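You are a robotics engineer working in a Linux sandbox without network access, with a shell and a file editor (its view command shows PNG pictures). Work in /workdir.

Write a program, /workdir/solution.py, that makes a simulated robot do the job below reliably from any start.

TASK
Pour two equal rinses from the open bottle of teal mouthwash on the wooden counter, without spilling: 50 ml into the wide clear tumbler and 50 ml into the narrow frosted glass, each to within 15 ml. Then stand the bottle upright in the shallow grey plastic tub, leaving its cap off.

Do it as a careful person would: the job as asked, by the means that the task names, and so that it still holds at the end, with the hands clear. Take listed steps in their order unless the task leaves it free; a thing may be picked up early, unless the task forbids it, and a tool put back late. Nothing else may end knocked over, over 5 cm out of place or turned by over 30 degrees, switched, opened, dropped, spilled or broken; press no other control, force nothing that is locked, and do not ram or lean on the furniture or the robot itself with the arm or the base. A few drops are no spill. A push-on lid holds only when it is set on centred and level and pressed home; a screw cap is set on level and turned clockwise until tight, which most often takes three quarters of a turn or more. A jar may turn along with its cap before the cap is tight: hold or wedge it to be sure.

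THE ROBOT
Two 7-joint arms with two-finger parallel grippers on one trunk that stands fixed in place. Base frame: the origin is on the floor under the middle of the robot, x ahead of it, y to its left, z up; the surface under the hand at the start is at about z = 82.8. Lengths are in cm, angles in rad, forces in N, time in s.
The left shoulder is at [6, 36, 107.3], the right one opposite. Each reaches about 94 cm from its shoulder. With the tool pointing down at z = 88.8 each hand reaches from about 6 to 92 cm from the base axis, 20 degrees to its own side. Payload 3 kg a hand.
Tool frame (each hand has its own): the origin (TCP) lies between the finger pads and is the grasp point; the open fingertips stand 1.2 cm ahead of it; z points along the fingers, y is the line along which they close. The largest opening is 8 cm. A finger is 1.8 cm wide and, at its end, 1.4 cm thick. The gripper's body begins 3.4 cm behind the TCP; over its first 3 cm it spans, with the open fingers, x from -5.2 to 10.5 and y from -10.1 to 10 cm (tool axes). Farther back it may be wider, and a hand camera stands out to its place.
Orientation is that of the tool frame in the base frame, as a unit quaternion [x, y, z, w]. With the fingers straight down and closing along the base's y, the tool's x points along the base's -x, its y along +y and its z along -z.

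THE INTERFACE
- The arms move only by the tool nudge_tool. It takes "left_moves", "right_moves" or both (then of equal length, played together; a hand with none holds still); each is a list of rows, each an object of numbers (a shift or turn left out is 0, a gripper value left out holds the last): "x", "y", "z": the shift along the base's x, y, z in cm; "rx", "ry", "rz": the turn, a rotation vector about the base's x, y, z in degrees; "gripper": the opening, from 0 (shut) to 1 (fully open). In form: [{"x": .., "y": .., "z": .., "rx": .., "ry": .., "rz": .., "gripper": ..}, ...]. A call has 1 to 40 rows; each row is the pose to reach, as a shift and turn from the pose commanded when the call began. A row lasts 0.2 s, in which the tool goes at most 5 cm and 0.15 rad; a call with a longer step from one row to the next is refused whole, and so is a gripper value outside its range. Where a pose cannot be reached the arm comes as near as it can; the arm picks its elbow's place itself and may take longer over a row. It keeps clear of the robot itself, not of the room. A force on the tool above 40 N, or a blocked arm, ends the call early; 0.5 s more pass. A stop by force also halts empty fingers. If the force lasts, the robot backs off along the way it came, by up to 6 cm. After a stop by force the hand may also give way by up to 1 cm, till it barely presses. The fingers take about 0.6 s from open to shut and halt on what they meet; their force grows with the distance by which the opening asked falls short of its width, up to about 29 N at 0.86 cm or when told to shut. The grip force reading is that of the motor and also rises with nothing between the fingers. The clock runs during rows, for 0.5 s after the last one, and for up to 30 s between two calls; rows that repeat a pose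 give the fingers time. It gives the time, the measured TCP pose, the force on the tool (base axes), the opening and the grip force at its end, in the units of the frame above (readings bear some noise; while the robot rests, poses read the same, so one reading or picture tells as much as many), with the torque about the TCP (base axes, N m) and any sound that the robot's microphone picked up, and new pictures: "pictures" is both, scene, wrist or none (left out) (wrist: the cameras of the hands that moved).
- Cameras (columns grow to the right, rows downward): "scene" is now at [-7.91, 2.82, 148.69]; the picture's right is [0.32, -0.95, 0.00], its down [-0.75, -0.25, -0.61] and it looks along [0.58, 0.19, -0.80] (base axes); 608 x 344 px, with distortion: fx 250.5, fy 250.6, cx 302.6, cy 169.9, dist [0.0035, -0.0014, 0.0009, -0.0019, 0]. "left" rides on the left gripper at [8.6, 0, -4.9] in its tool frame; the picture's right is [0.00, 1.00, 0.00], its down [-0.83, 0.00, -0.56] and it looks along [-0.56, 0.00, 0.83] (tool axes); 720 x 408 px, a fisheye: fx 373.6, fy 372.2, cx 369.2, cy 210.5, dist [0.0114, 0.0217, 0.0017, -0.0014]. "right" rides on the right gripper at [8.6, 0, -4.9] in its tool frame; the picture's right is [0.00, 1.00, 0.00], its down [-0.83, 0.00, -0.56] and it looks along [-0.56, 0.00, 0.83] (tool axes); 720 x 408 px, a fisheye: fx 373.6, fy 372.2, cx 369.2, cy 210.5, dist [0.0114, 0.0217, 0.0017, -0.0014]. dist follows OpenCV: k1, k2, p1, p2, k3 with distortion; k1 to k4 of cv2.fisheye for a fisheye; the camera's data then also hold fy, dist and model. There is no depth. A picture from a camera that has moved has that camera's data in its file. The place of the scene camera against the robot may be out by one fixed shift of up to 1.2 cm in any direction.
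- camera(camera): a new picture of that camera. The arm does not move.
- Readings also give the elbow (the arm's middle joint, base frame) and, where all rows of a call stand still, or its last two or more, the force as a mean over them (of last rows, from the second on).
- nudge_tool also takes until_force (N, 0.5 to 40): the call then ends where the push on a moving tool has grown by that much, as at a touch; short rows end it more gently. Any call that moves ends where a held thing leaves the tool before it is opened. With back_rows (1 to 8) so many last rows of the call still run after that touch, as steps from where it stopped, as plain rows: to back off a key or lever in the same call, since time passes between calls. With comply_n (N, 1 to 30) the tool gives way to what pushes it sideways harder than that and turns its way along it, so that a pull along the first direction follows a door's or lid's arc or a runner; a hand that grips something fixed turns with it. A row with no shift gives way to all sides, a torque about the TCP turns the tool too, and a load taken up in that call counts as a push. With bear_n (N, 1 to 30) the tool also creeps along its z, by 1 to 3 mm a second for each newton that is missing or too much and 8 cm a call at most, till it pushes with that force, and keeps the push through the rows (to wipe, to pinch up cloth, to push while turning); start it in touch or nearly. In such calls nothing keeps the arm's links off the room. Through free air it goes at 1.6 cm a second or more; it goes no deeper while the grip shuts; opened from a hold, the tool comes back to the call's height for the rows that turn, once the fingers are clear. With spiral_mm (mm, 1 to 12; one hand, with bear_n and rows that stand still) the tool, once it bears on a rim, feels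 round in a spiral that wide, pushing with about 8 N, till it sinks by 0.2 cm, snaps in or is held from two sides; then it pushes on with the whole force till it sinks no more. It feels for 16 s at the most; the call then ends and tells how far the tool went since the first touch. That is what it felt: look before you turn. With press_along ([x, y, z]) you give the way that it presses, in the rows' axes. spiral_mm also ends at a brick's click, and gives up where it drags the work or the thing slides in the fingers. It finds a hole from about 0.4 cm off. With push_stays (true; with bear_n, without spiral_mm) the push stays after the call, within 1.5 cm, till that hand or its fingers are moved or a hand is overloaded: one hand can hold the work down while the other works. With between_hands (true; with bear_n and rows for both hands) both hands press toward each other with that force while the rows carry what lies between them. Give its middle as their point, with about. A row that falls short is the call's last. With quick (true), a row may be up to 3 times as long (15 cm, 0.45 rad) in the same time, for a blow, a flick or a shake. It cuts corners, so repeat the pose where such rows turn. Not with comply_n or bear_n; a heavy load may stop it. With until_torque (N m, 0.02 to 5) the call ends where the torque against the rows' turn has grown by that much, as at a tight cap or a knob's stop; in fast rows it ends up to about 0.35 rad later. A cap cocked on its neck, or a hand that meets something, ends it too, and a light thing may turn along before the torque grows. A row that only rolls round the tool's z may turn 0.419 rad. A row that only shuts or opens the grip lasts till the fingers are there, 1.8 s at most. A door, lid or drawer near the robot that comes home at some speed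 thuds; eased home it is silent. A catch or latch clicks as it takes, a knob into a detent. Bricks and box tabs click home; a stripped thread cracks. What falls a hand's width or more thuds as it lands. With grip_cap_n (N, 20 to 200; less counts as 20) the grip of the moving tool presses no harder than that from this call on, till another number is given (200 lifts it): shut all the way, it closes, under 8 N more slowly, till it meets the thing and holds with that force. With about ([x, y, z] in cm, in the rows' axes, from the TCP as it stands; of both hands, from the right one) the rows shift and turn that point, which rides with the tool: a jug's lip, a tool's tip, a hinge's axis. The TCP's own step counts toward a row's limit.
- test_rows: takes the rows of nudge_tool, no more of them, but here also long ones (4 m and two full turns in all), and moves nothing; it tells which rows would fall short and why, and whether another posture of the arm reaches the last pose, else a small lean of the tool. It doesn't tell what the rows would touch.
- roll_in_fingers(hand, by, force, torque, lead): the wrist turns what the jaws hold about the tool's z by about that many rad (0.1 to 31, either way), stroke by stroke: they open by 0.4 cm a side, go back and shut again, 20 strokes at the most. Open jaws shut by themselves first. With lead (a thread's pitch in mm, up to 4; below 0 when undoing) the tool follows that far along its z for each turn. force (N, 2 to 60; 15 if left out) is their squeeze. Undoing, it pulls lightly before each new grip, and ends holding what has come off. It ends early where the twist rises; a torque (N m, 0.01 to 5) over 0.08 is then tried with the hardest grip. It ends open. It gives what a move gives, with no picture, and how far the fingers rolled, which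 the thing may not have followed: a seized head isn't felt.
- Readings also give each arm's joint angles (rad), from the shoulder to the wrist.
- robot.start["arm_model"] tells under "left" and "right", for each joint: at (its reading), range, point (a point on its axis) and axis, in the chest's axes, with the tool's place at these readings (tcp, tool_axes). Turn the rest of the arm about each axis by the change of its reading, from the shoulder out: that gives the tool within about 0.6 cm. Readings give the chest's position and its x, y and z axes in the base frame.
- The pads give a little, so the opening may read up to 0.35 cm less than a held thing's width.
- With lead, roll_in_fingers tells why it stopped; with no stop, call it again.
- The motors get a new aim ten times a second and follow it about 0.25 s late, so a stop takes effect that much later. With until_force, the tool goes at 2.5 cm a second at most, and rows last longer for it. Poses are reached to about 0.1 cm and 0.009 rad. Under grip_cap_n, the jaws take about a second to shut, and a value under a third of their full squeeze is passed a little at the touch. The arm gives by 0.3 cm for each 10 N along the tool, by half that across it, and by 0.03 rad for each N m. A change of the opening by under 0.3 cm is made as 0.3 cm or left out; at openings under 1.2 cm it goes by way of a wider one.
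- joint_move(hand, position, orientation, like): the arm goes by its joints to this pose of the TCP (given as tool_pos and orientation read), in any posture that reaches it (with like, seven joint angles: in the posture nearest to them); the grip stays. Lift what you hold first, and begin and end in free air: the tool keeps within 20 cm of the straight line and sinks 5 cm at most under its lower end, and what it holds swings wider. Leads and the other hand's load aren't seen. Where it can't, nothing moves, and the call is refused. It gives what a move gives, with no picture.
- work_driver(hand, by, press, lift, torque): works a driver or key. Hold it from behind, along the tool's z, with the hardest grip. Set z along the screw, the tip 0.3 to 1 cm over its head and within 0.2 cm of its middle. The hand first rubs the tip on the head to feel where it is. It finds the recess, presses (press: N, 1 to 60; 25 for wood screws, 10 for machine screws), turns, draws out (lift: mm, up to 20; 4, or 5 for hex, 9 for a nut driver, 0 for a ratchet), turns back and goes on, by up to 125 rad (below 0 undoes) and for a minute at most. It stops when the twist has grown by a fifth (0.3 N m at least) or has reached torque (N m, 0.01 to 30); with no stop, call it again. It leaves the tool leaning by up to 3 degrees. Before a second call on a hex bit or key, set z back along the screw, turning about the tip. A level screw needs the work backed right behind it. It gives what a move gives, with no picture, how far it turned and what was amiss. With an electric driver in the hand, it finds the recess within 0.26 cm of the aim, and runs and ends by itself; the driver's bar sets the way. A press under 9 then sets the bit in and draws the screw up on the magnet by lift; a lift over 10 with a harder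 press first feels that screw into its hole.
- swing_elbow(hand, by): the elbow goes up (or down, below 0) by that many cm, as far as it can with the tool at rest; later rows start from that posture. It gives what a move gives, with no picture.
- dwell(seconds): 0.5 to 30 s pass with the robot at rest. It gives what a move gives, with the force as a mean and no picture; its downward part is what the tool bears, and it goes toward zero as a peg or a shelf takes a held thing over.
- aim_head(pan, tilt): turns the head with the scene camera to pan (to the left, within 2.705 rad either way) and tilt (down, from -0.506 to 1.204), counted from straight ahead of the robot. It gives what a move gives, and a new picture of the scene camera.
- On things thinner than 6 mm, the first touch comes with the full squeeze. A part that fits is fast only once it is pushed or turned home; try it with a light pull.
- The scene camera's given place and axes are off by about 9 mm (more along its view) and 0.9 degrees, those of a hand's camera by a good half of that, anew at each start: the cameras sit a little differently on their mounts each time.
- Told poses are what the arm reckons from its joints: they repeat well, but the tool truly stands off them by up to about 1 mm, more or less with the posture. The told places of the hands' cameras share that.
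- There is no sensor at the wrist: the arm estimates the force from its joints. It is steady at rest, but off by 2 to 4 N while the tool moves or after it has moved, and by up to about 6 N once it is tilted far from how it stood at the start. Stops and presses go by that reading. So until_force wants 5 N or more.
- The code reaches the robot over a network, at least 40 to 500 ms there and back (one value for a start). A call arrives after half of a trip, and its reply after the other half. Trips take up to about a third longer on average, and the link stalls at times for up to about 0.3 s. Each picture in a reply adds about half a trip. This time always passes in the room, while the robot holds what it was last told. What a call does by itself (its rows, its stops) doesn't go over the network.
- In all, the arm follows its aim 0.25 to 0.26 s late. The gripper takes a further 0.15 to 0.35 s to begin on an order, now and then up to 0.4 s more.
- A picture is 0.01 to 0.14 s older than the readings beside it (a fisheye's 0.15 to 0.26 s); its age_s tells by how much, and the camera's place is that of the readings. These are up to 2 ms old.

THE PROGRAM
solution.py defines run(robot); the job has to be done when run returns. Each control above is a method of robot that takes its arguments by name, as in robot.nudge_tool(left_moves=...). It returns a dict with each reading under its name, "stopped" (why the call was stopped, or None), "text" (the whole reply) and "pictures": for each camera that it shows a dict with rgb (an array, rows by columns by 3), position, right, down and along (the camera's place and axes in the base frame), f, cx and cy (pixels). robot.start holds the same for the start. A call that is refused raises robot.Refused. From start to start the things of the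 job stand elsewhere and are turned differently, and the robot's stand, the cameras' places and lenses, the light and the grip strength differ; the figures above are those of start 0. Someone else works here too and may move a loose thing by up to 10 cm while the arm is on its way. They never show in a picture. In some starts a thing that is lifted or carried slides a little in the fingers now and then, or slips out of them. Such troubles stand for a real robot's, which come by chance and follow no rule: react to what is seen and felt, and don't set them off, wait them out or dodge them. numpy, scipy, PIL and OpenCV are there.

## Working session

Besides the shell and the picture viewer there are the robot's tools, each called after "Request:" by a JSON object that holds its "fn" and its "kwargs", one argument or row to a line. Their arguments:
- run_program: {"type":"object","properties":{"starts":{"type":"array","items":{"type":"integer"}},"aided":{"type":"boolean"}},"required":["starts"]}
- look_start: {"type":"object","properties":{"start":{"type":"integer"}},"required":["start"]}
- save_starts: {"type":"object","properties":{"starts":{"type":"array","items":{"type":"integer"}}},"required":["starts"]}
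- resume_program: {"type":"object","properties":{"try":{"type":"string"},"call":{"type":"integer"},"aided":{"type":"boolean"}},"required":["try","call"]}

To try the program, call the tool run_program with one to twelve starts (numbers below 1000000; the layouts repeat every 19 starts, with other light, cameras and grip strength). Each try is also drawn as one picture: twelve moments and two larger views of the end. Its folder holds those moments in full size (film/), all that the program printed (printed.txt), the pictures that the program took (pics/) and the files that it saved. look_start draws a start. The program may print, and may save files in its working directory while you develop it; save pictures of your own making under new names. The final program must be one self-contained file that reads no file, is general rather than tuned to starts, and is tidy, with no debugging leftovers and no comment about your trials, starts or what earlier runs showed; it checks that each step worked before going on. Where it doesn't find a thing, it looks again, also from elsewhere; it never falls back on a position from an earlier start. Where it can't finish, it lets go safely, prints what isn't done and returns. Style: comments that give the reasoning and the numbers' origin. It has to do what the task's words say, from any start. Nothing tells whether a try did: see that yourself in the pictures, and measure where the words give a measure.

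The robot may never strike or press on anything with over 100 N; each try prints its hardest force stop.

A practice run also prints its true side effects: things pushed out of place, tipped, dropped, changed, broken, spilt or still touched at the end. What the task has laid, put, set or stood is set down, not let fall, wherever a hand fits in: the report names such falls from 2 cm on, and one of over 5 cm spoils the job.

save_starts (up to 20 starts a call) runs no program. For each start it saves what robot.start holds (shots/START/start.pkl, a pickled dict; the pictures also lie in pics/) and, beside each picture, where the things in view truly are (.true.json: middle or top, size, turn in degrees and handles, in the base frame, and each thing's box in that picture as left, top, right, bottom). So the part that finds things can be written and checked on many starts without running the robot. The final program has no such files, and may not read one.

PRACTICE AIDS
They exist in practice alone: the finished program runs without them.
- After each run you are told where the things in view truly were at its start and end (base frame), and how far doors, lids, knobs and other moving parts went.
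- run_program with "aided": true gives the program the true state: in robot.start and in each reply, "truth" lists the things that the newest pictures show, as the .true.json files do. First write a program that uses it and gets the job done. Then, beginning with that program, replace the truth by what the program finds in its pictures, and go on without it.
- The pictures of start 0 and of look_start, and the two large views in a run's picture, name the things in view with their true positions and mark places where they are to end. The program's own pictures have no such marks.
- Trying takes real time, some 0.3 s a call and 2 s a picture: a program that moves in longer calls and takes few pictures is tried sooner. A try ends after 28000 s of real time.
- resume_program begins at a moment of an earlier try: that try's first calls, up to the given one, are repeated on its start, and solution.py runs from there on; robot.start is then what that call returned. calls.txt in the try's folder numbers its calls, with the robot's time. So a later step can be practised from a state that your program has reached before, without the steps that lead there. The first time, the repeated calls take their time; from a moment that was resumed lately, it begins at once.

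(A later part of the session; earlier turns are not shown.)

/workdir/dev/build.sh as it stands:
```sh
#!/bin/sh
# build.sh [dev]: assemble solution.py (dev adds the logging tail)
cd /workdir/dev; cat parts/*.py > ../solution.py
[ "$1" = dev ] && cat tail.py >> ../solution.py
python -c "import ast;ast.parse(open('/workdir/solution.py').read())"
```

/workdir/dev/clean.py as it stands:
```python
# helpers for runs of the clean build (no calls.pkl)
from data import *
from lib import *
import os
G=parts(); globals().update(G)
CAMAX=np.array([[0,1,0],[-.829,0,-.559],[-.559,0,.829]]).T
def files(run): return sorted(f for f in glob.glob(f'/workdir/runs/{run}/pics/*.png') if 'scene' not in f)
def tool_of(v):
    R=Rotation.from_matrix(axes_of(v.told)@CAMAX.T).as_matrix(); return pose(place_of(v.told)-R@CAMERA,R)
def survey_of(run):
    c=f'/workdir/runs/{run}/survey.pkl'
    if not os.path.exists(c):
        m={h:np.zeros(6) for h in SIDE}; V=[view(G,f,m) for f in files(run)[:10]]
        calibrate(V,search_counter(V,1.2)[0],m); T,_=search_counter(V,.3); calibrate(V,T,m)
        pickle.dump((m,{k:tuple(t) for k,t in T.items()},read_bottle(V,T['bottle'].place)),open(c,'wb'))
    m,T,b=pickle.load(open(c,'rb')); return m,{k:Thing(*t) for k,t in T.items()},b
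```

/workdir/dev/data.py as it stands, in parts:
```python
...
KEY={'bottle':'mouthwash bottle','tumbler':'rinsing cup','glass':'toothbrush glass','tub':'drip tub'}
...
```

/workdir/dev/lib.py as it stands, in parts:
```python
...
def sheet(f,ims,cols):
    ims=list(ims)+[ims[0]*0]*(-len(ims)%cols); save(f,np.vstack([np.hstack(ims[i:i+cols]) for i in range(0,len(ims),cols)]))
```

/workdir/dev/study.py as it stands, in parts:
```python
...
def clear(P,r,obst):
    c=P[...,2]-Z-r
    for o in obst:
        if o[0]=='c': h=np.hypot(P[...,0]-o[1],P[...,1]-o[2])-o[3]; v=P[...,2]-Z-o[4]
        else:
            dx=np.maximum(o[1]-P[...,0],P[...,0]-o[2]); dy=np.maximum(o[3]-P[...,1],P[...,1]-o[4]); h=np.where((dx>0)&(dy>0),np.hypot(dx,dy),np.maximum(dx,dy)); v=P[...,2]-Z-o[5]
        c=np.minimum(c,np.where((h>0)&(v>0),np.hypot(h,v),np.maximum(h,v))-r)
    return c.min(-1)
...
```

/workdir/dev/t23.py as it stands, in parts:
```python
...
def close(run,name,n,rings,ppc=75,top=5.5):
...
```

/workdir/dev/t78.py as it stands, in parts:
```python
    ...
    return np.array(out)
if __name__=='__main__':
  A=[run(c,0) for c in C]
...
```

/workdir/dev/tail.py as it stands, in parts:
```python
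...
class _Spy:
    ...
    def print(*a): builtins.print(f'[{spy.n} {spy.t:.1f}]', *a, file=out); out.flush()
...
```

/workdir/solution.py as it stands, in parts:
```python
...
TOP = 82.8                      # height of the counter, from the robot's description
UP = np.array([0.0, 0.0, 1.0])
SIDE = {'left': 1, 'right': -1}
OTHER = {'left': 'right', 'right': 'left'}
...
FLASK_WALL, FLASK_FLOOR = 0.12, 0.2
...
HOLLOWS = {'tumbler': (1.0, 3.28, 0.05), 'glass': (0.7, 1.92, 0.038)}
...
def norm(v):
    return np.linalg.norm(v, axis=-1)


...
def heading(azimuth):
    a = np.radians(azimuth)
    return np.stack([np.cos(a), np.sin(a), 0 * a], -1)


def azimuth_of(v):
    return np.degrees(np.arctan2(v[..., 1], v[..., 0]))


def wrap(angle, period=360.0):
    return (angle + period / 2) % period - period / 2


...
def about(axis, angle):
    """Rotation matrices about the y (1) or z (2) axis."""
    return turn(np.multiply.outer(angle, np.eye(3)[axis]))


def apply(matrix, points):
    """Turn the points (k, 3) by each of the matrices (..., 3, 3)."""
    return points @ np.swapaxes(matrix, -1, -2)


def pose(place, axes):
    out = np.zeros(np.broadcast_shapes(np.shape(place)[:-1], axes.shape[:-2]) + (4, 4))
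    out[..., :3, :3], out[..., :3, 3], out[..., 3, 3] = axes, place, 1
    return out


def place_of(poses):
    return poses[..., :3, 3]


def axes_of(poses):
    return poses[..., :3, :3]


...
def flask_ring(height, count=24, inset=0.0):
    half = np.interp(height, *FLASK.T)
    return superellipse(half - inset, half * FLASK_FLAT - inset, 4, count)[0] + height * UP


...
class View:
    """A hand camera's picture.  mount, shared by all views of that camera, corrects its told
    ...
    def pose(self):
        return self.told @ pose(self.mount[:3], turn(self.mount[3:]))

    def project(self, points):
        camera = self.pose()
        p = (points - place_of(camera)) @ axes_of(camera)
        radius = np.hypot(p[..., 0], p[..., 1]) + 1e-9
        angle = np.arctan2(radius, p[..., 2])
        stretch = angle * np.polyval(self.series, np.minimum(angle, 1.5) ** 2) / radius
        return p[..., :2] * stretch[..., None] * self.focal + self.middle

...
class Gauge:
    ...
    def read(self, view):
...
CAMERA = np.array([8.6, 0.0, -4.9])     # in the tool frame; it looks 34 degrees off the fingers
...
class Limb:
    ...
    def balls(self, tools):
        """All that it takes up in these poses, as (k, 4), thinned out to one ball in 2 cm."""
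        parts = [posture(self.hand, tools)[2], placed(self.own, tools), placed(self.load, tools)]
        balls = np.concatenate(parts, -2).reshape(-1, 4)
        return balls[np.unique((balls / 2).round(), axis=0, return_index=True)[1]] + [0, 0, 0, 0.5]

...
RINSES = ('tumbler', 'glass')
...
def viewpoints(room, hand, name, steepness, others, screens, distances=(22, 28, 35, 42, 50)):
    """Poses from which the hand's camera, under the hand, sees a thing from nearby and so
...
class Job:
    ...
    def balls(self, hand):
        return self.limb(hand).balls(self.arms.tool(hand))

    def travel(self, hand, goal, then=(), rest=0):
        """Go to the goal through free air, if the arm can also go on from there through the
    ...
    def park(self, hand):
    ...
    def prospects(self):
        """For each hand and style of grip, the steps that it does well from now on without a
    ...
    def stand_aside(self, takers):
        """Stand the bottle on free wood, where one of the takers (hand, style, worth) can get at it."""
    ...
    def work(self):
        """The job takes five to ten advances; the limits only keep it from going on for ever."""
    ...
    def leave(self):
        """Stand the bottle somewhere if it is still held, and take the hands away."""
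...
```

View /tmp/m.png

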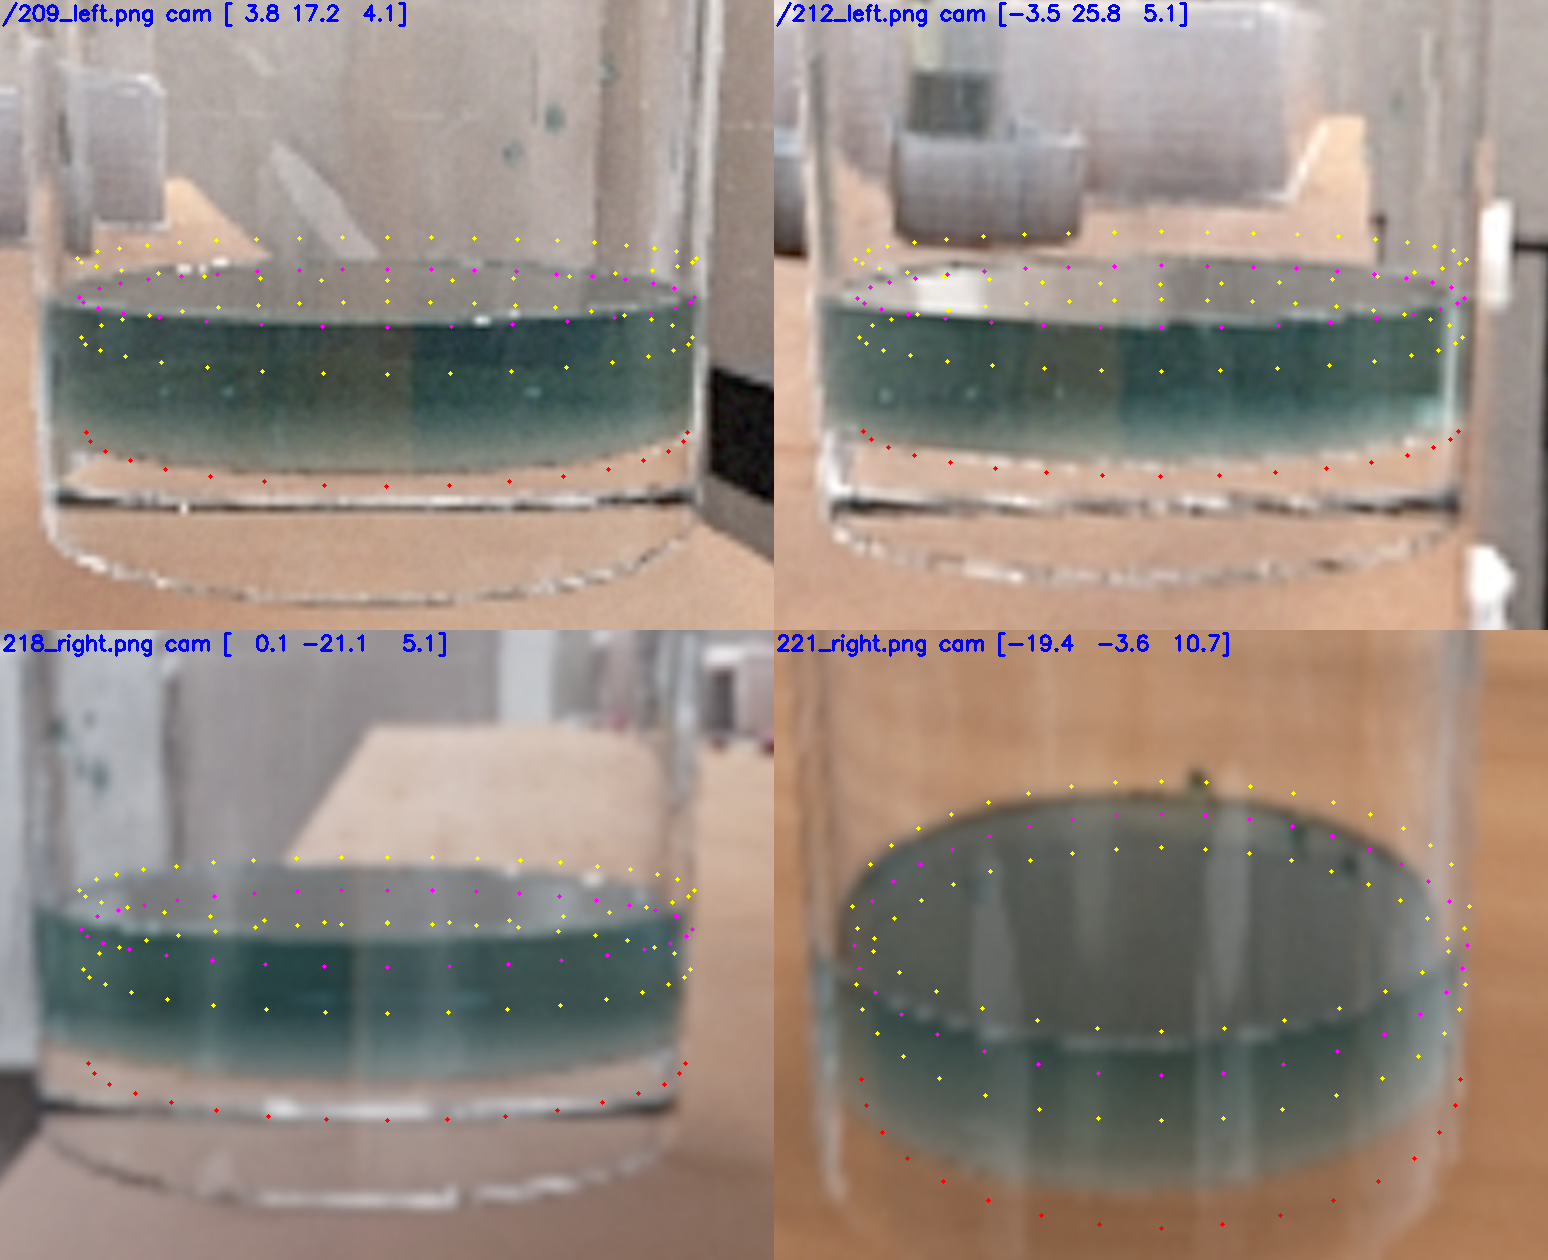

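```bash
cd /workdir/dev; cat > measure2_tail.py <<'E'


# ---- throwaway: low close-ups of bottle and glasses before and after each pour
import pickle
LOG = []


def close_ups(job, stage, name, count):
    seen = []
    for hand in SIDE:
        job.park(hand)
    for hand in sorted(SIDE, key=lambda h: -SIDE[h] * job.room.things[name].place[1]):
        others = job.balls(OTHER[hand]); n = 0
        for _, tool in viewpoints(job.room, hand, name, 7, others, others, (14, 17, 20, 24))[:400]:
            cam = place_of(tool) + axes_of(tool) @ CAMERA
            try:
                if len(seen) < count and n < 2 and cam[2] < TOP + 8.5 and all(norm(cam - p) > 14 for p in seen) and job.travel(hand, tool, rest=3):
                    r = job.arms.robot.camera(camera=hand); seen.append(cam); n += 1
                    LOG.append(dict(stage=stage, name=name, hand=hand, pic=r['pictures'][hand], thing=tuple(job.room.things[name]), truth=r.get('truth'),
                                    mounts={h: m.copy() for h, m in job.arms.mounts.items()}, poured=dict(job.poured), filled=job.filled))
            except Setback as s:
                print('close-up setback', s)
        job.park(hand)
    pickle.dump(LOG, open('close.pkl', 'wb'))


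def run(robot):
    job = Job(robot)
    survey, advance = job.survey, job.advance
    done = []

    def survey2():
        survey(); close_ups(job, 0, 'bottle', 2)

    def advance2():
        for k, name in enumerate(RINSES):
            if name not in job.todo and name not in done:
                if job.hold:
                    return job.stand_aside([(*o, w) for o, (steps, w) in job.prospects().items() if steps] if k == 0 else [])
                done.append(name); close_ups(job, k + 1, 'bottle', 2); close_ups(job, k + 1, name, 2)
                if k:
                    job.todo.clear()
                return
        advance()
    job.survey, job.advance = survey2, advance2
    try:
        job.work()
    except (Unfinished, Setback) as reason:
        print(f'Stopped: {reason}.')
    finally:
        job.leave()
E
cat solution_022.py measure2_tail.py > /workdir/solution.py; python -c "import ast;ast.parse(open('/workdir/solution.py').read())"; grep -n "^RINSES" /workdir/solution.py
```

```text
785:RINSES = ('tumbler', 'glass')
```

View /tmp/m2.png

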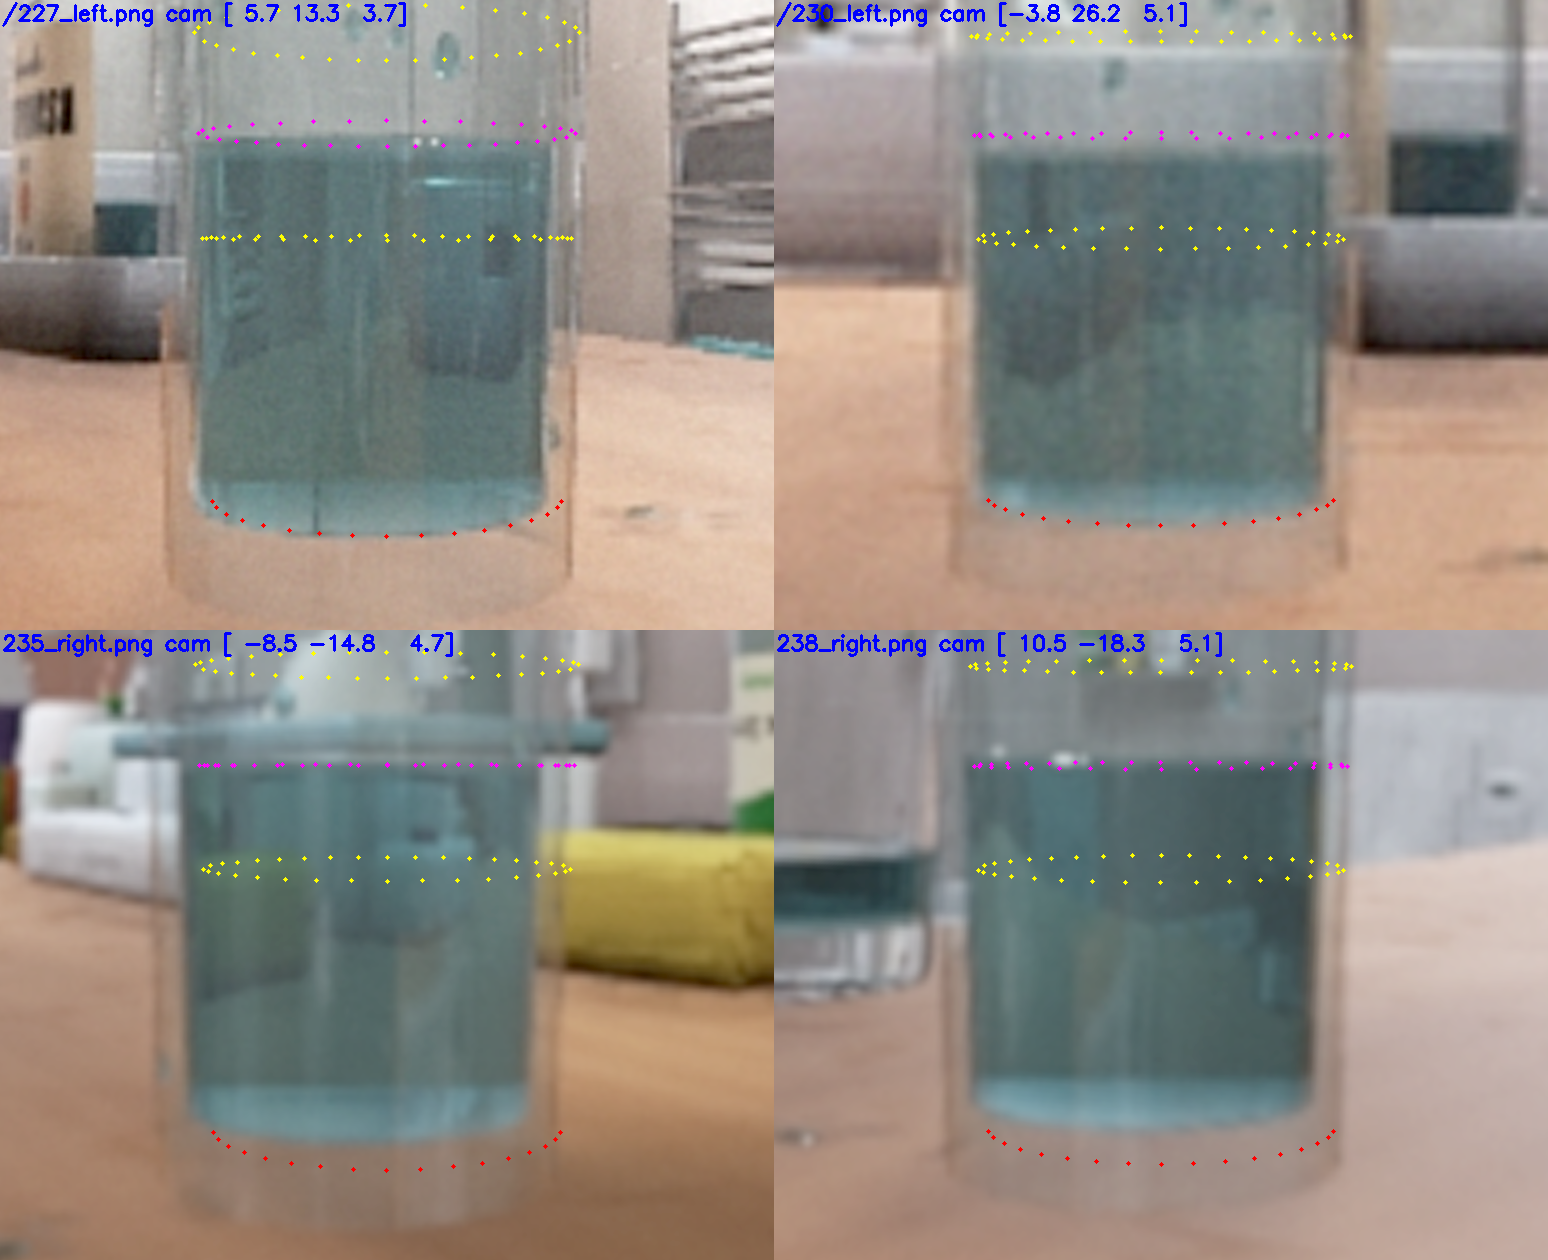

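Request:
{"fn": "run_program", "kwargs": {
  "starts": [5702,5704,5705,5706,5708,5700,5701,5703],
  "aided": true
}}

```text
start 5702: the program ran to its end; ended at 297 s after 194 calls; force stops 0; side effects: none; picture: runs/024_start5702/film.png
truly, at the start (base frame, cm): mouthwash bottle middle [79.9, -16.7, 90.1], turned 21.0 degrees; rinsing cup middle [55.3, 25.6, 87.4], turned 172.0 degrees; toothbrush glass middle [76.4, 22.5, 88.1], turned -135.0 degrees; drip tub middle [71.0, 11.9, 84.2], turned -77.0 degrees; roll-on deodorant middle [108.0, -25.9, 125.5], turned -98.0 degrees
truly, at the end (base frame, cm): mouthwash bottle middle [71.4, 0.4, 90.1], turned -136.0 degrees; rinsing cup middle [55.3, 25.6, 87.4], turned 172.0 degrees; toothbrush glass middle [76.4, 22.5, 88.1], turned -135.0 degrees; drip tub middle [71.0, 11.9, 84.2], turned -77.0 degrees
truly, parts that move: soap dispenser pump slides from 0 (shut) to 14 (open) mm: -0 at the start, -0 to -0 on the way, -0 at the end; ultraviolet box start button slides from 0 (shut) to 3 (open) mm: -0 at the start, -0 to -0 on the way, -0 at the end; top vanity drawer slides from 0 (shut) to 350 (open) mm: 0 at the start, 0 to 0 on the way, 0 at the end; basin tap lever turns from 0 (shut) to 26 (open) degrees: -0 at the start, -0 to -0 on the way, -0 at the end; middle vanity drawer slides from 0 (shut) to 350 (open) mm: 0 at the start, 0 to 0 on the way, 0 at the end; ultraviolet box lid turns from 0 (shut) to 100 (open) degrees: -0 at the start, -0 to -0 on the way, -0 at the end; top right bench drawer slides from 0 (shut) to 380 (open) mm: 0 at the start, 0 to 0 on the way, 0 at the end
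The tumbler holds 45 ml.
The glass holds 45 ml.

start 5704: the program ran to its end; ended at 375 s after 227 calls; force stops 0; side effects: none; picture: runs/024_start5704/film.png
truly, at the start (base frame, cm): mouthwash bottle middle [59.2, -0.6, 90.1], turned -110.0 degrees; rinsing cup middle [75.9, 0.6, 87.4], turned -21.0 degrees; toothbrush glass middle [44.5, 2.9, 88.1], turned -83.0 degrees; drip tub middle [69.1, -18.7, 84.2], turned -172.0 degrees; cotton bud pot middle [100.0, -30.5, 124.9], turned -85.0 degrees; hair wax jar middle [100.0, -22.1, 124.4], turned -98.0 degrees; hair clay jar middle [100.2, -15.3, 124.5], turned -98.0 degrees
truly, at the end (base frame, cm): mouthwash bottle middle [69.2, -18.5, 90.5], turned 93.0 degrees; rinsing cup middle [75.9, 0.6, 87.4], turned -21.0 degrees; toothbrush glass middle [44.5, 2.9, 88.1], turned -83.0 degrees; drip tub middle [69.1, -18.7, 84.2], turned -172.0 degrees
truly, parts that move: soap dispenser pump slides from 0 (shut) to 14 (open) mm: -0 at the start, -0 to -0 on the way, -0 at the end; ultraviolet box start button slides from 0 (shut) to 3 (open) mm: -0 at the start, -0 to -0 on the way, -0 at the end; ultraviolet box lid turns from 0 (shut) to 100 (open) degrees: -0 at the start, -0 to -0 on the way, -0 at the end; top vanity drawer slides from 0 (shut) to 350 (open) mm: 0 at the start, 0 to 0 on the way, 0 at the end; middle vanity drawer slides from 0 (shut) to 350 (open) mm: 0 at the start, 0 to 0 on the way, 0 at the end; battery charger power switch turns from 0 (shut) to 12 (open) degrees: -0 at the start, -0 to -0 on the way, -0 at the end; top right bench drawer slides from 0 (shut) to 380 (open) mm: 0 at the start, 0 to 0 on the way, 0 at the end; battery tester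 test button slides from 0 (shut) to 3 (open) mm: -0 at the start, -0 to -0 on the way, -0 at the end
The tumbler holds 45 ml.
The glass holds 43 ml.
Setback: the left arm finds no way out.
Setback: the bottle is not in the fingers any more.
Setback: the bottle is not where it was.
Setback: the bottle is not in the fingers any more.

start 5705: the program ran to its end; ended at 265 s after 152 calls; force stops 0; side effects: none; picture: runs/024_start5705/film.png
truly, at the start (base frame, cm): mouthwash bottle middle [64.7, -32.6, 90.1], turned 13.0 degrees; rinsing cup middle [56.8, 1.0, 87.4], turned 118.0 degrees; toothbrush glass middle [55.2, -9.2, 88.1], turned 25.0 degrees; drip tub middle [59.4, -18.0, 84.2], turned 89.0 degrees; soap dispenser pump middle [88.8, 17.0, 98.8], slid to -0.0 (shut 0.0, open 1.4); ultraviolet box start button middle [76.3, 29.0, 86.1], slid to -0.0 (shut 0.0, open 0.3)
truly, at the end (base frame, cm): mouthwash bottle middle [58.9, 14.4, 90.1], turned 150.0 degrees; rinsing cup middle [56.8, 1.0, 87.4], turned 118.0 degrees; toothbrush glass middle [55.2, -9.2, 88.1], turned 25.0 degrees; drip tub middle [59.4, -18.0, 84.2], turned 89.0 degrees
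truly, parts that move: soap dispenser pump slides from 0 (shut) to 14 (open) mm: -0 at the start, -0 to -0 on the way, -0 at the end; ultraviolet box start button slides from 0 (shut) to 3 (open) mm: -0 at the start, -0 to -0 on the way, -0 at the end; ultraviolet box lid turns from 0 (shut) to 100 (open) degrees: -0 at the start, -0 to -0 on the way, -0 at the end; top vanity drawer slides from 0 (shut) to 350 (open) mm: 0 at the start, 0 to 0 on the way, 0 at the end; basin tap lever turns from 0 (shut) to 26 (open) degrees: -0 at the start, -0 to -0 on the way, -0 at the end; battery charger power switch turns from 0 (shut) to 12 (open) degrees: -0 at the start, -0 to -0 on the way, -0 at the end; top right bench drawer slides from 0 (shut) to 380 (open) mm: 0 at the start, 0 to 0 on the way, 0 at the end; battery tester test button slides from 0 (shut) to 3 (open) mm: -0 at the start, -0 to -0 on the way, -0 at the end
The tumbler holds 43 ml.
The glass holds 53 ml.

start 5706: the program ran to its end; ended at 264 s after 173 calls; force stops 0; side effects: none; picture: runs/024_start5706/film.png
truly, at the start (base frame, cm): mouthwash bottle middle [58.4, -18.9, 90.1], turned -65.0 degrees; rinsing cup middle [71.2, 7.6, 87.4], turned 84.0 degrees; toothbrush glass middle [76.5, -8.5, 88.1], turned 98.0 degrees; drip tub middle [75.7, -23.1, 84.2], turned 29.0 degrees
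truly, at the end (base frame, cm): mouthwash bottle middle [63.4, -9.7, 90.1], turned -90.0 degrees; rinsing cup middle [71.2, 7.6, 87.4], turned 84.0 degrees; toothbrush glass middle [76.5, -8.5, 88.1], turned 98.0 degrees; drip tub middle [75.7, -23.1, 84.2], turned 29.0 degrees
truly, parts that move: soap dispenser pump slides from 0 (shut) to 14 (open) mm: -0 at the start, -0 to -0 on the way, -0 at the end; ultraviolet box start button slides from 0 (shut) to 3 (open) mm: -0 at the start, -0 to -0 on the way, -0 at the end; ultraviolet box lid turns from 0 (shut) to 100 (open) degrees: -0 at the start, -0 to -0 on the way, -0 at the end; top vanity drawer slides from 0 (shut) to 350 (open) mm: 0 at the start, 0 to 0 on the way, 0 at the end; middle vanity drawer slides from 0 (shut) to 350 (open) mm: 0 at the start, 0 to 0 on the way, 0 at the end; battery charger power switch turns from 0 (shut) to 12 (open) degrees: -0 at the start, -0 to -0 on the way, -0 at the end; top right bench drawer slides from 0 (shut) to 380 (open) mm: 0 at the start, 0 to 0 on the way, 0 at the end; battery tester test button slides from 0 (shut) to 3 (open) mm: -0 at the start, -0 to -0 on the way, -0 at the end
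The tumbler holds 47 ml.
The glass holds 46 ml.

start 5708: the program ran to its end; ended at 271 s after 163 calls; force stops 0; side effects: none; picture: runs/024_start5708/film.png
truly, at the start (base frame, cm): mouthwash bottle middle [77.3, -32.3, 90.1], turned -66.0 degrees; rinsing cup middle [57.0, -9.0, 87.4], turned 145.0 degrees; toothbrush glass middle [53.3, 17.6, 88.1], turned 179.0 degrees; drip tub middle [60.6, -27.1, 84.2], turned -98.0 degrees; soap dispenser pump middle [88.8, 17.0, 98.8], slid to -0.0 (shut 0.0, open 1.4)
truly, at the end (base frame, cm): mouthwash bottle middle [63.4, 6.8, 90.1], turned -15.0 degrees; rinsing cup middle [57.0, -9.0, 87.4], turned 145.0 degrees; toothbrush glass middle [53.3, 17.6, 88.1], turned 179.0 degrees; drip tub middle [60.6, -27.1, 84.2], turned -98.0 degrees
truly, parts that move: soap dispenser pump slides from 0 (shut) to 14 (open) mm: -0 at the start, -0 to -0 on the way, -0 at the end; ultraviolet box start button slides from 0 (shut) to 3 (open) mm: -0 at the start, -0 to -0 on the way, -0 at the end; ultraviolet box lid turns from 0 (shut) to 100 (open) degrees: -0 at the start, -0 to -0 on the way, -0 at the end; top vanity drawer slides from 0 (shut) to 350 (open) mm: 0 at the start, 0 to 0 on the way, 0 at the end; basin tap lever turns from 0 (shut) to 26 (open) degrees: -0 at the start, -0 to -0 on the way, -0 at the end; battery charger power switch turns from 0 (shut) to 12 (open) degrees: -0 at the start, -0 to -0 on the way, -0 at the end; top right bench drawer slides from 0 (shut) to 380 (open) mm: 0 at the start, 0 to 0 on the way, 0 at the end; battery tester test button slides from 0 (shut) to 3 (open) mm: -0 at the start, -0 to -0 on the way, -0 at the end
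The tumbler holds 43 ml.
The glass holds 39 ml.
The glass holds 49 ml.

start 5700: the program ran to its end; ended at 316 s after 153 calls; force stops 0; side effects: none; picture: runs/024_start5700/film.png
truly, at the start (base frame, cm): mouthwash bottle middle [62.1, -20.9, 90.1], turned -1.0 degrees; rinsing cup middle [50.2, 22.3, 87.4], turned -93.0 degrees; toothbrush glass middle [61.7, 20.3, 88.1], turned 162.0 degrees; drip tub middle [55.3, -8.0, 84.2], turned -71.0 degrees; soap dispenser pump middle [83.8, 27.0, 98.8], slid to -0.0 (shut 0.0, open 1.4)
truly, at the end (base frame, cm): mouthwash bottle middle [58.5, 8.9, 90.1], turned 45.0 degrees; rinsing cup middle [50.2, 22.3, 87.4], turned -93.0 degrees; toothbrush glass middle [61.7, 20.3, 88.1], turned 162.0 degrees; drip tub middle [55.3, -8.0, 84.2], turned -71.0 degrees
truly, parts that move: soap dispenser pump slides from 0 (shut) to 14 (open) mm: -0 at the start, -0 to -0 on the way, -0 at the end; ultraviolet box start button slides from 0 (shut) to 3 (open) mm: -0 at the start, -0 to -0 on the way, -0 at the end; top vanity drawer slides from 0 (shut) to 350 (open) mm: 0 at the start, 0 to 0 on the way, 0 at the end; middle vanity drawer slides from 0 (shut) to 350 (open) mm: 0 at the start, 0 to 0 on the way, 0 at the end; ultraviolet box lid turns from 0 (shut) to 100 (open) degrees: -0 at the start, -0 to -0 on the way, -0 at the end; top right bench drawer slides from 0 (shut) to 380 (open) mm: 0 at the start, 0 to 0 on the way, 0 at the end; battery charger power switch turns from 0 (shut) to 12 (open) degrees: -0 at the start, -0 to -0 on the way, -0 at the end
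The tumbler holds 48 ml.
The glass holds 45 ml.

start 5701: the program ran to its end; ended at 286 s after 155 calls; force stops 0; side effects: none; picture: runs/024_start5701/film.png
truly, at the start (base frame, cm): mouthwash bottle middle [76.9, -27.3, 90.1], turned -8.0 degrees; rinsing cup middle [60.8, 7.4, 87.4], turned -55.0 degrees; toothbrush glass middle [53.3, -7.1, 88.1], turned 147.0 degrees; drip tub middle [62.7, -23.0, 84.2], turned -122.0 degrees; soap dispenser pump middle [88.8, 22.0, 98.8], slid to -0.0 (shut 0.0, open 1.4); cleaning sponge middle [80.0, 19.0, 84.3]
truly, at the end (base frame, cm): mouthwash bottle middle [58.8, 23.8, 90.1], turned -1.0 degrees; rinsing cup middle [60.8, 7.4, 87.4], turned -55.0 degrees; toothbrush glass middle [53.3, -7.1, 88.1], turned 147.0 degrees; drip tub middle [62.7, -23.0, 84.2], turned -122.0 degrees
truly, parts that move: soap dispenser pump slides from 0 (shut) to 14 (open) mm: -0 at the start, -0 to -0 on the way, -0 at the end; ultraviolet box start button slides from 0 (shut) to 3 (open) mm: -0 at the start, -0 to -0 on the way, -0 at the end; ultraviolet box lid turns from 0 (shut) to 100 (open) degrees: -0 at the start, -0 to -0 on the way, -0 at the end; top vanity drawer slides from 0 (shut) to 350 (open) mm: 0 at the start, 0 to 0 on the way, 0 at the end; basin tap lever turns from 0 (shut) to 26 (open) degrees: -0 at the start, -0 to -0 on the way, -0 at the end; top right bench drawer slides from 0 (shut) to 380 (open) mm: 0 at the start, 0 to 0 on the way, 0 at the end; battery tester test button slides from 0 (shut) to 3 (open) mm: -0 at the start, -0 to -0 on the way, -0 at the end; middle vanity drawer slides from 0 (shut) to 350 (open) mm: 0 at the start, 0 to 0 on the way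, 0 at the end
The tumbler holds 45 ml.
The glass holds 48 ml.

start 5703: the program ran to its end; ended at 304 s after 171 calls; force stops 0; side effects: none; picture: runs/024_start5703/film.png
truly, at the start (base frame, cm): mouthwash bottle middle [68.5, -15.1, 90.1], turned -110.0 degrees; rinsing cup middle [62.3, 0.2, 87.4], turned 103.0 degrees; toothbrush glass middle [49.8, -8.0, 88.1], turned -30.0 degrees; drip tub middle [90.1, -13.3, 84.2], turned 89.0 degrees; soap dispenser pump middle [88.8, 22.0, 98.8], slid to -0.0 (shut 0.0, open 1.4)
truly, at the end (base frame, cm): mouthwash bottle middle [59.2, 19.7, 90.1], turned -180.0 degrees; rinsing cup middle [62.3, 0.2, 87.4], turned 103.0 degrees; toothbrush glass middle [49.8, -8.0, 88.1], turned -30.0 degrees; drip tub middle [90.1, -13.3, 84.2], turned 89.0 degrees
truly, parts that move: soap dispenser pump slides from 0 (shut) to 14 (open) mm: -0 at the start, -0 to -0 on the way, -0 at the end; ultraviolet box start button slides from 0 (shut) to 3 (open) mm: -0 at the start, -0 to -0 on the way, -0 at the end; ultraviolet box lid turns from 0 (shut) to 100 (open) degrees: -0 at the start, -0 to -0 on the way, -0 at the end; top vanity drawer slides from 0 (shut) to 350 (open) mm: 0 at the start, 0 to 0 on the way, 0 at the end; battery charger power switch turns from 0 (shut) to 12 (open) degrees: -0 at the start, -0 to -0 on the way, -0 at the end; top right bench drawer slides from 0 (shut) to 380 (open) mm: 0 at the start, 0 to 0 on the way, 0 at the end; battery tester test button slides from 0 (shut) to 3 (open) mm: -0 at the start, -0 to -0 on the way, -0 at the end
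The tumbler holds 29 ml.
The tumbler holds 49 ml.
Setback: the bottle is not in the fingers any more.
The glass holds 52 ml.
```

```bash
cd /workdir/dev; cp /workdir/solution.py measure_024.py; ./build.sh; cmp solution_022.py /workdir/solution.py && echo restored
cat > t82.py <<'E'
from clean import *
def load(s):
    out=[]
    for e in pickle.load(open(f'/workdir/runs/024_start{s}/close.pkl','rb')):
        e['v']=View(e['pic'],e['mounts'][e['hand']]); t=next((t for t in e['truth'] or [] if t['name']==KEY[e['name']]),None)
        e['p']=np.r_[t['centre'][:2],TOP] if t else e['thing'][0]; e['yaw']=t['yaw'] if t else e['thing'][1]; out.append(e)
    return out
def unroll(e,ppc=50,top=8.5,w=4.3):
    """picture on the near wall of the hollow"""
    v,p,name=e['v'],e['p'],e['name']; cam=place_of(v.pose()); az=azimuth_of(cam-p); z=np.arange(top,-.7,-1/ppc)
    if name=='bottle':
        ring=apply(about(2,e['yaw']),flask_ring(3.,720,FLASK_WALL))-3*UP; a=wrap(azimuth_of(ring)-az); o=np.argsort(a); k=np.linspace(-75,75,160)
        P=np.stack([np.interp(k,a[o],ring[o,i]) for i in range(3)],-1)[None]+z[:,None,None]*UP
    else:
        f,r,g=HOLLOWS[name]; P=heading(az+np.linspace(-55,55,160))[None]*(r+g*np.maximum(z-f,0))[:,None,None]+z[:,None,None]*UP
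    return z,cv2.remap(v.rgb,*np.moveaxis(v.project(P+p).astype(np.float32),-1,0),cv2.INTER_CUBIC)
S=[5700,5701,5702,5703,5704,5705,5706,5708]
if __name__=='__main__':
    name=sys.argv[1]; ims=[]
    for s in S:
        L=[e for e in load(s) if e['name']==name]; print(s,[(e['stage'],e['hand']) for e in L])
        if len(sys.argv)>2 and str(s) not in sys.argv[2:]: continue
        for e in L:
            z,im=unroll(e,**({'ppc':110,'top':3.4} if name=='tumbler' else {'ppc':70,'top':5.8} if name=='glass' else {})); im=(255*(np.clip(im,0,255)/255.)**.7).astype(np.uint8)
            for h in np.arange(0,z[0],.5):
                i=np.argmin(abs(z-h)); im[i,:(10 if h%1==0 else 4)]=(255,0,0)
            cv2.putText(im,f"{s}/{e['stage']}{e['hand'][0]} {e['poured'].get(name,0):.0f}",(2,12),0,.45,(0,0,255)); ims.append(im)
    sheet('/tmp/m.png',ims,8 if name!='bottle' else 12)
E
python t82.py tumbler
```

```text
restored
5700 [(1, 'left'), (1, 'left')]
5701 [(1, 'left'), (1, 'right')]
5702 [(1, 'left'), (1, 'left')]
5703 [(1, 'left'), (1, 'left')]
5704 [(1, 'left'), (1, 'left')]
5705 [(1, 'left'), (1, 'left')]
5706 [(1, 'left'), (1, 'left')]
5708 [(1, 'right'), (1, 'right')]
```

View /tmp/m.png

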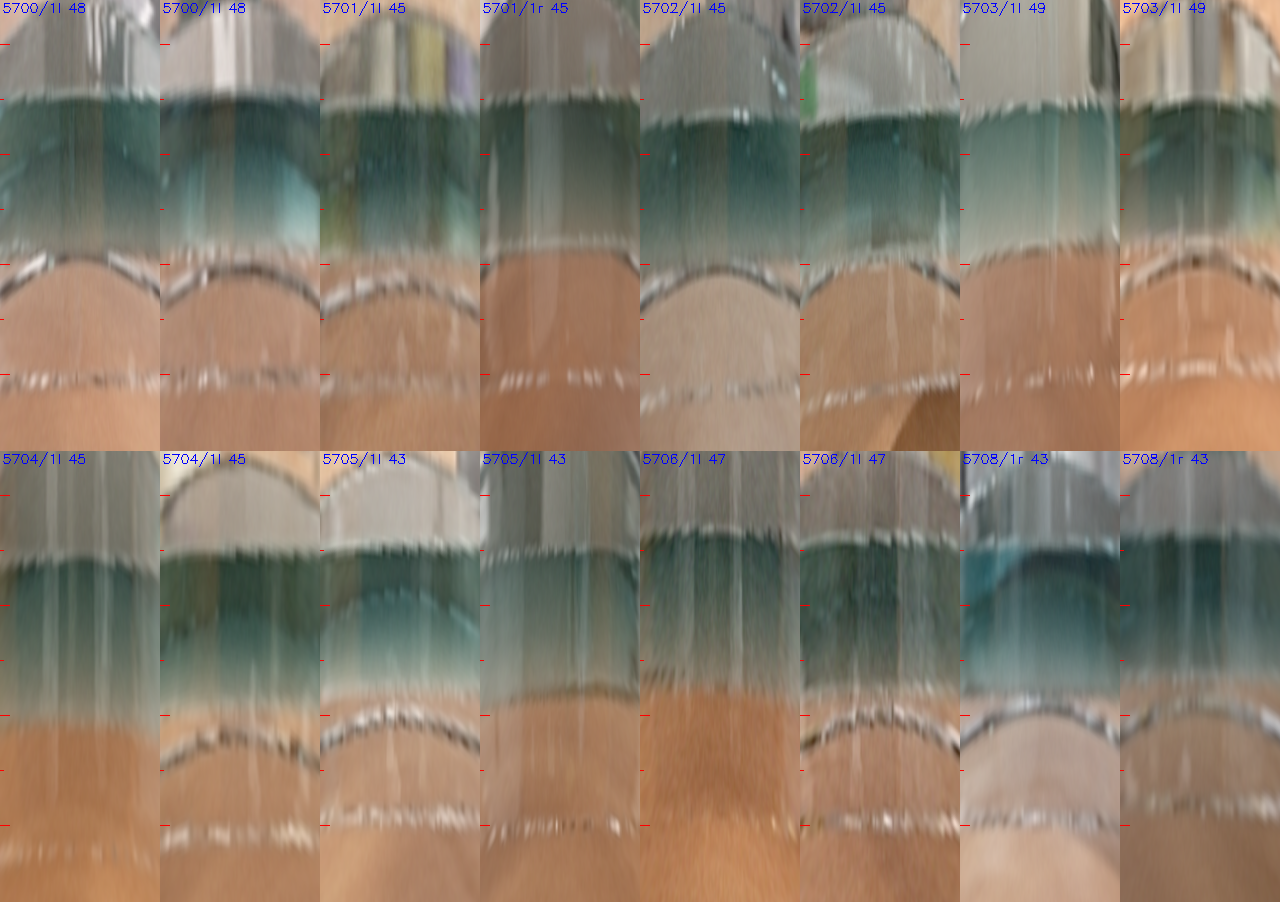

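```bash
cd /workdir/dev; python t82.py glass; cp /tmp/m.png /tmp/m2.png; python t82.py bottle; python - <<'E'
import cv2; print(cv2.imread('/tmp/m.png').shape)
E
```

```text
5700 [(2, 'left'), (2, 'left')]
5701 [(2, 'right'), (2, 'right')]
5702 [(2, 'left'), (2, 'left')]
5703 [(2, 'right'), (2, 'right')]
5704 []
5705 [(2, 'right'), (2, 'right')]
5706 [(2, 'right'), (2, 'right')]
5708 [(2, 'left'), (2, 'left')]
5700 [(0, 'right'), (0, 'right'), (1, 'left'), (1, 'left'), (2, 'left'), (2, 'left')]
5701 [(0, 'right'), (0, 'right'), (1, 'left'), (1, 'left'), (2, 'left'), (2, 'left')]
5702 [(0, 'right'), (0, 'right'), (1, 'right'), (1, 'right'), (2, 'left'), (2, 'left')]
5703 [(0, 'right'), (0, 'right'), (1, 'left'), (1, 'left'), (2, 'left'), (2, 'left')]
5704 [(0, 'right'), (0, 'right'), (1, 'right'), (1, 'right'), (2, 'left'), (2, 'left')]
5705 [(0, 'right'), (0, 'right'), (1, 'left'), (1, 'left'), (2, 'left'), (2, 'left')]
5706 [(0, 'right'), (0, 'right'), (1, 'left'), (1, 'left'), (2, 'right'), (2, 'right')]
5708 [(0, 'right'), (0, 'right'), (1, 'left'), (1, 'left'), (2, 'left'), (2, 'left')]
(1840, 1920, 3)
```

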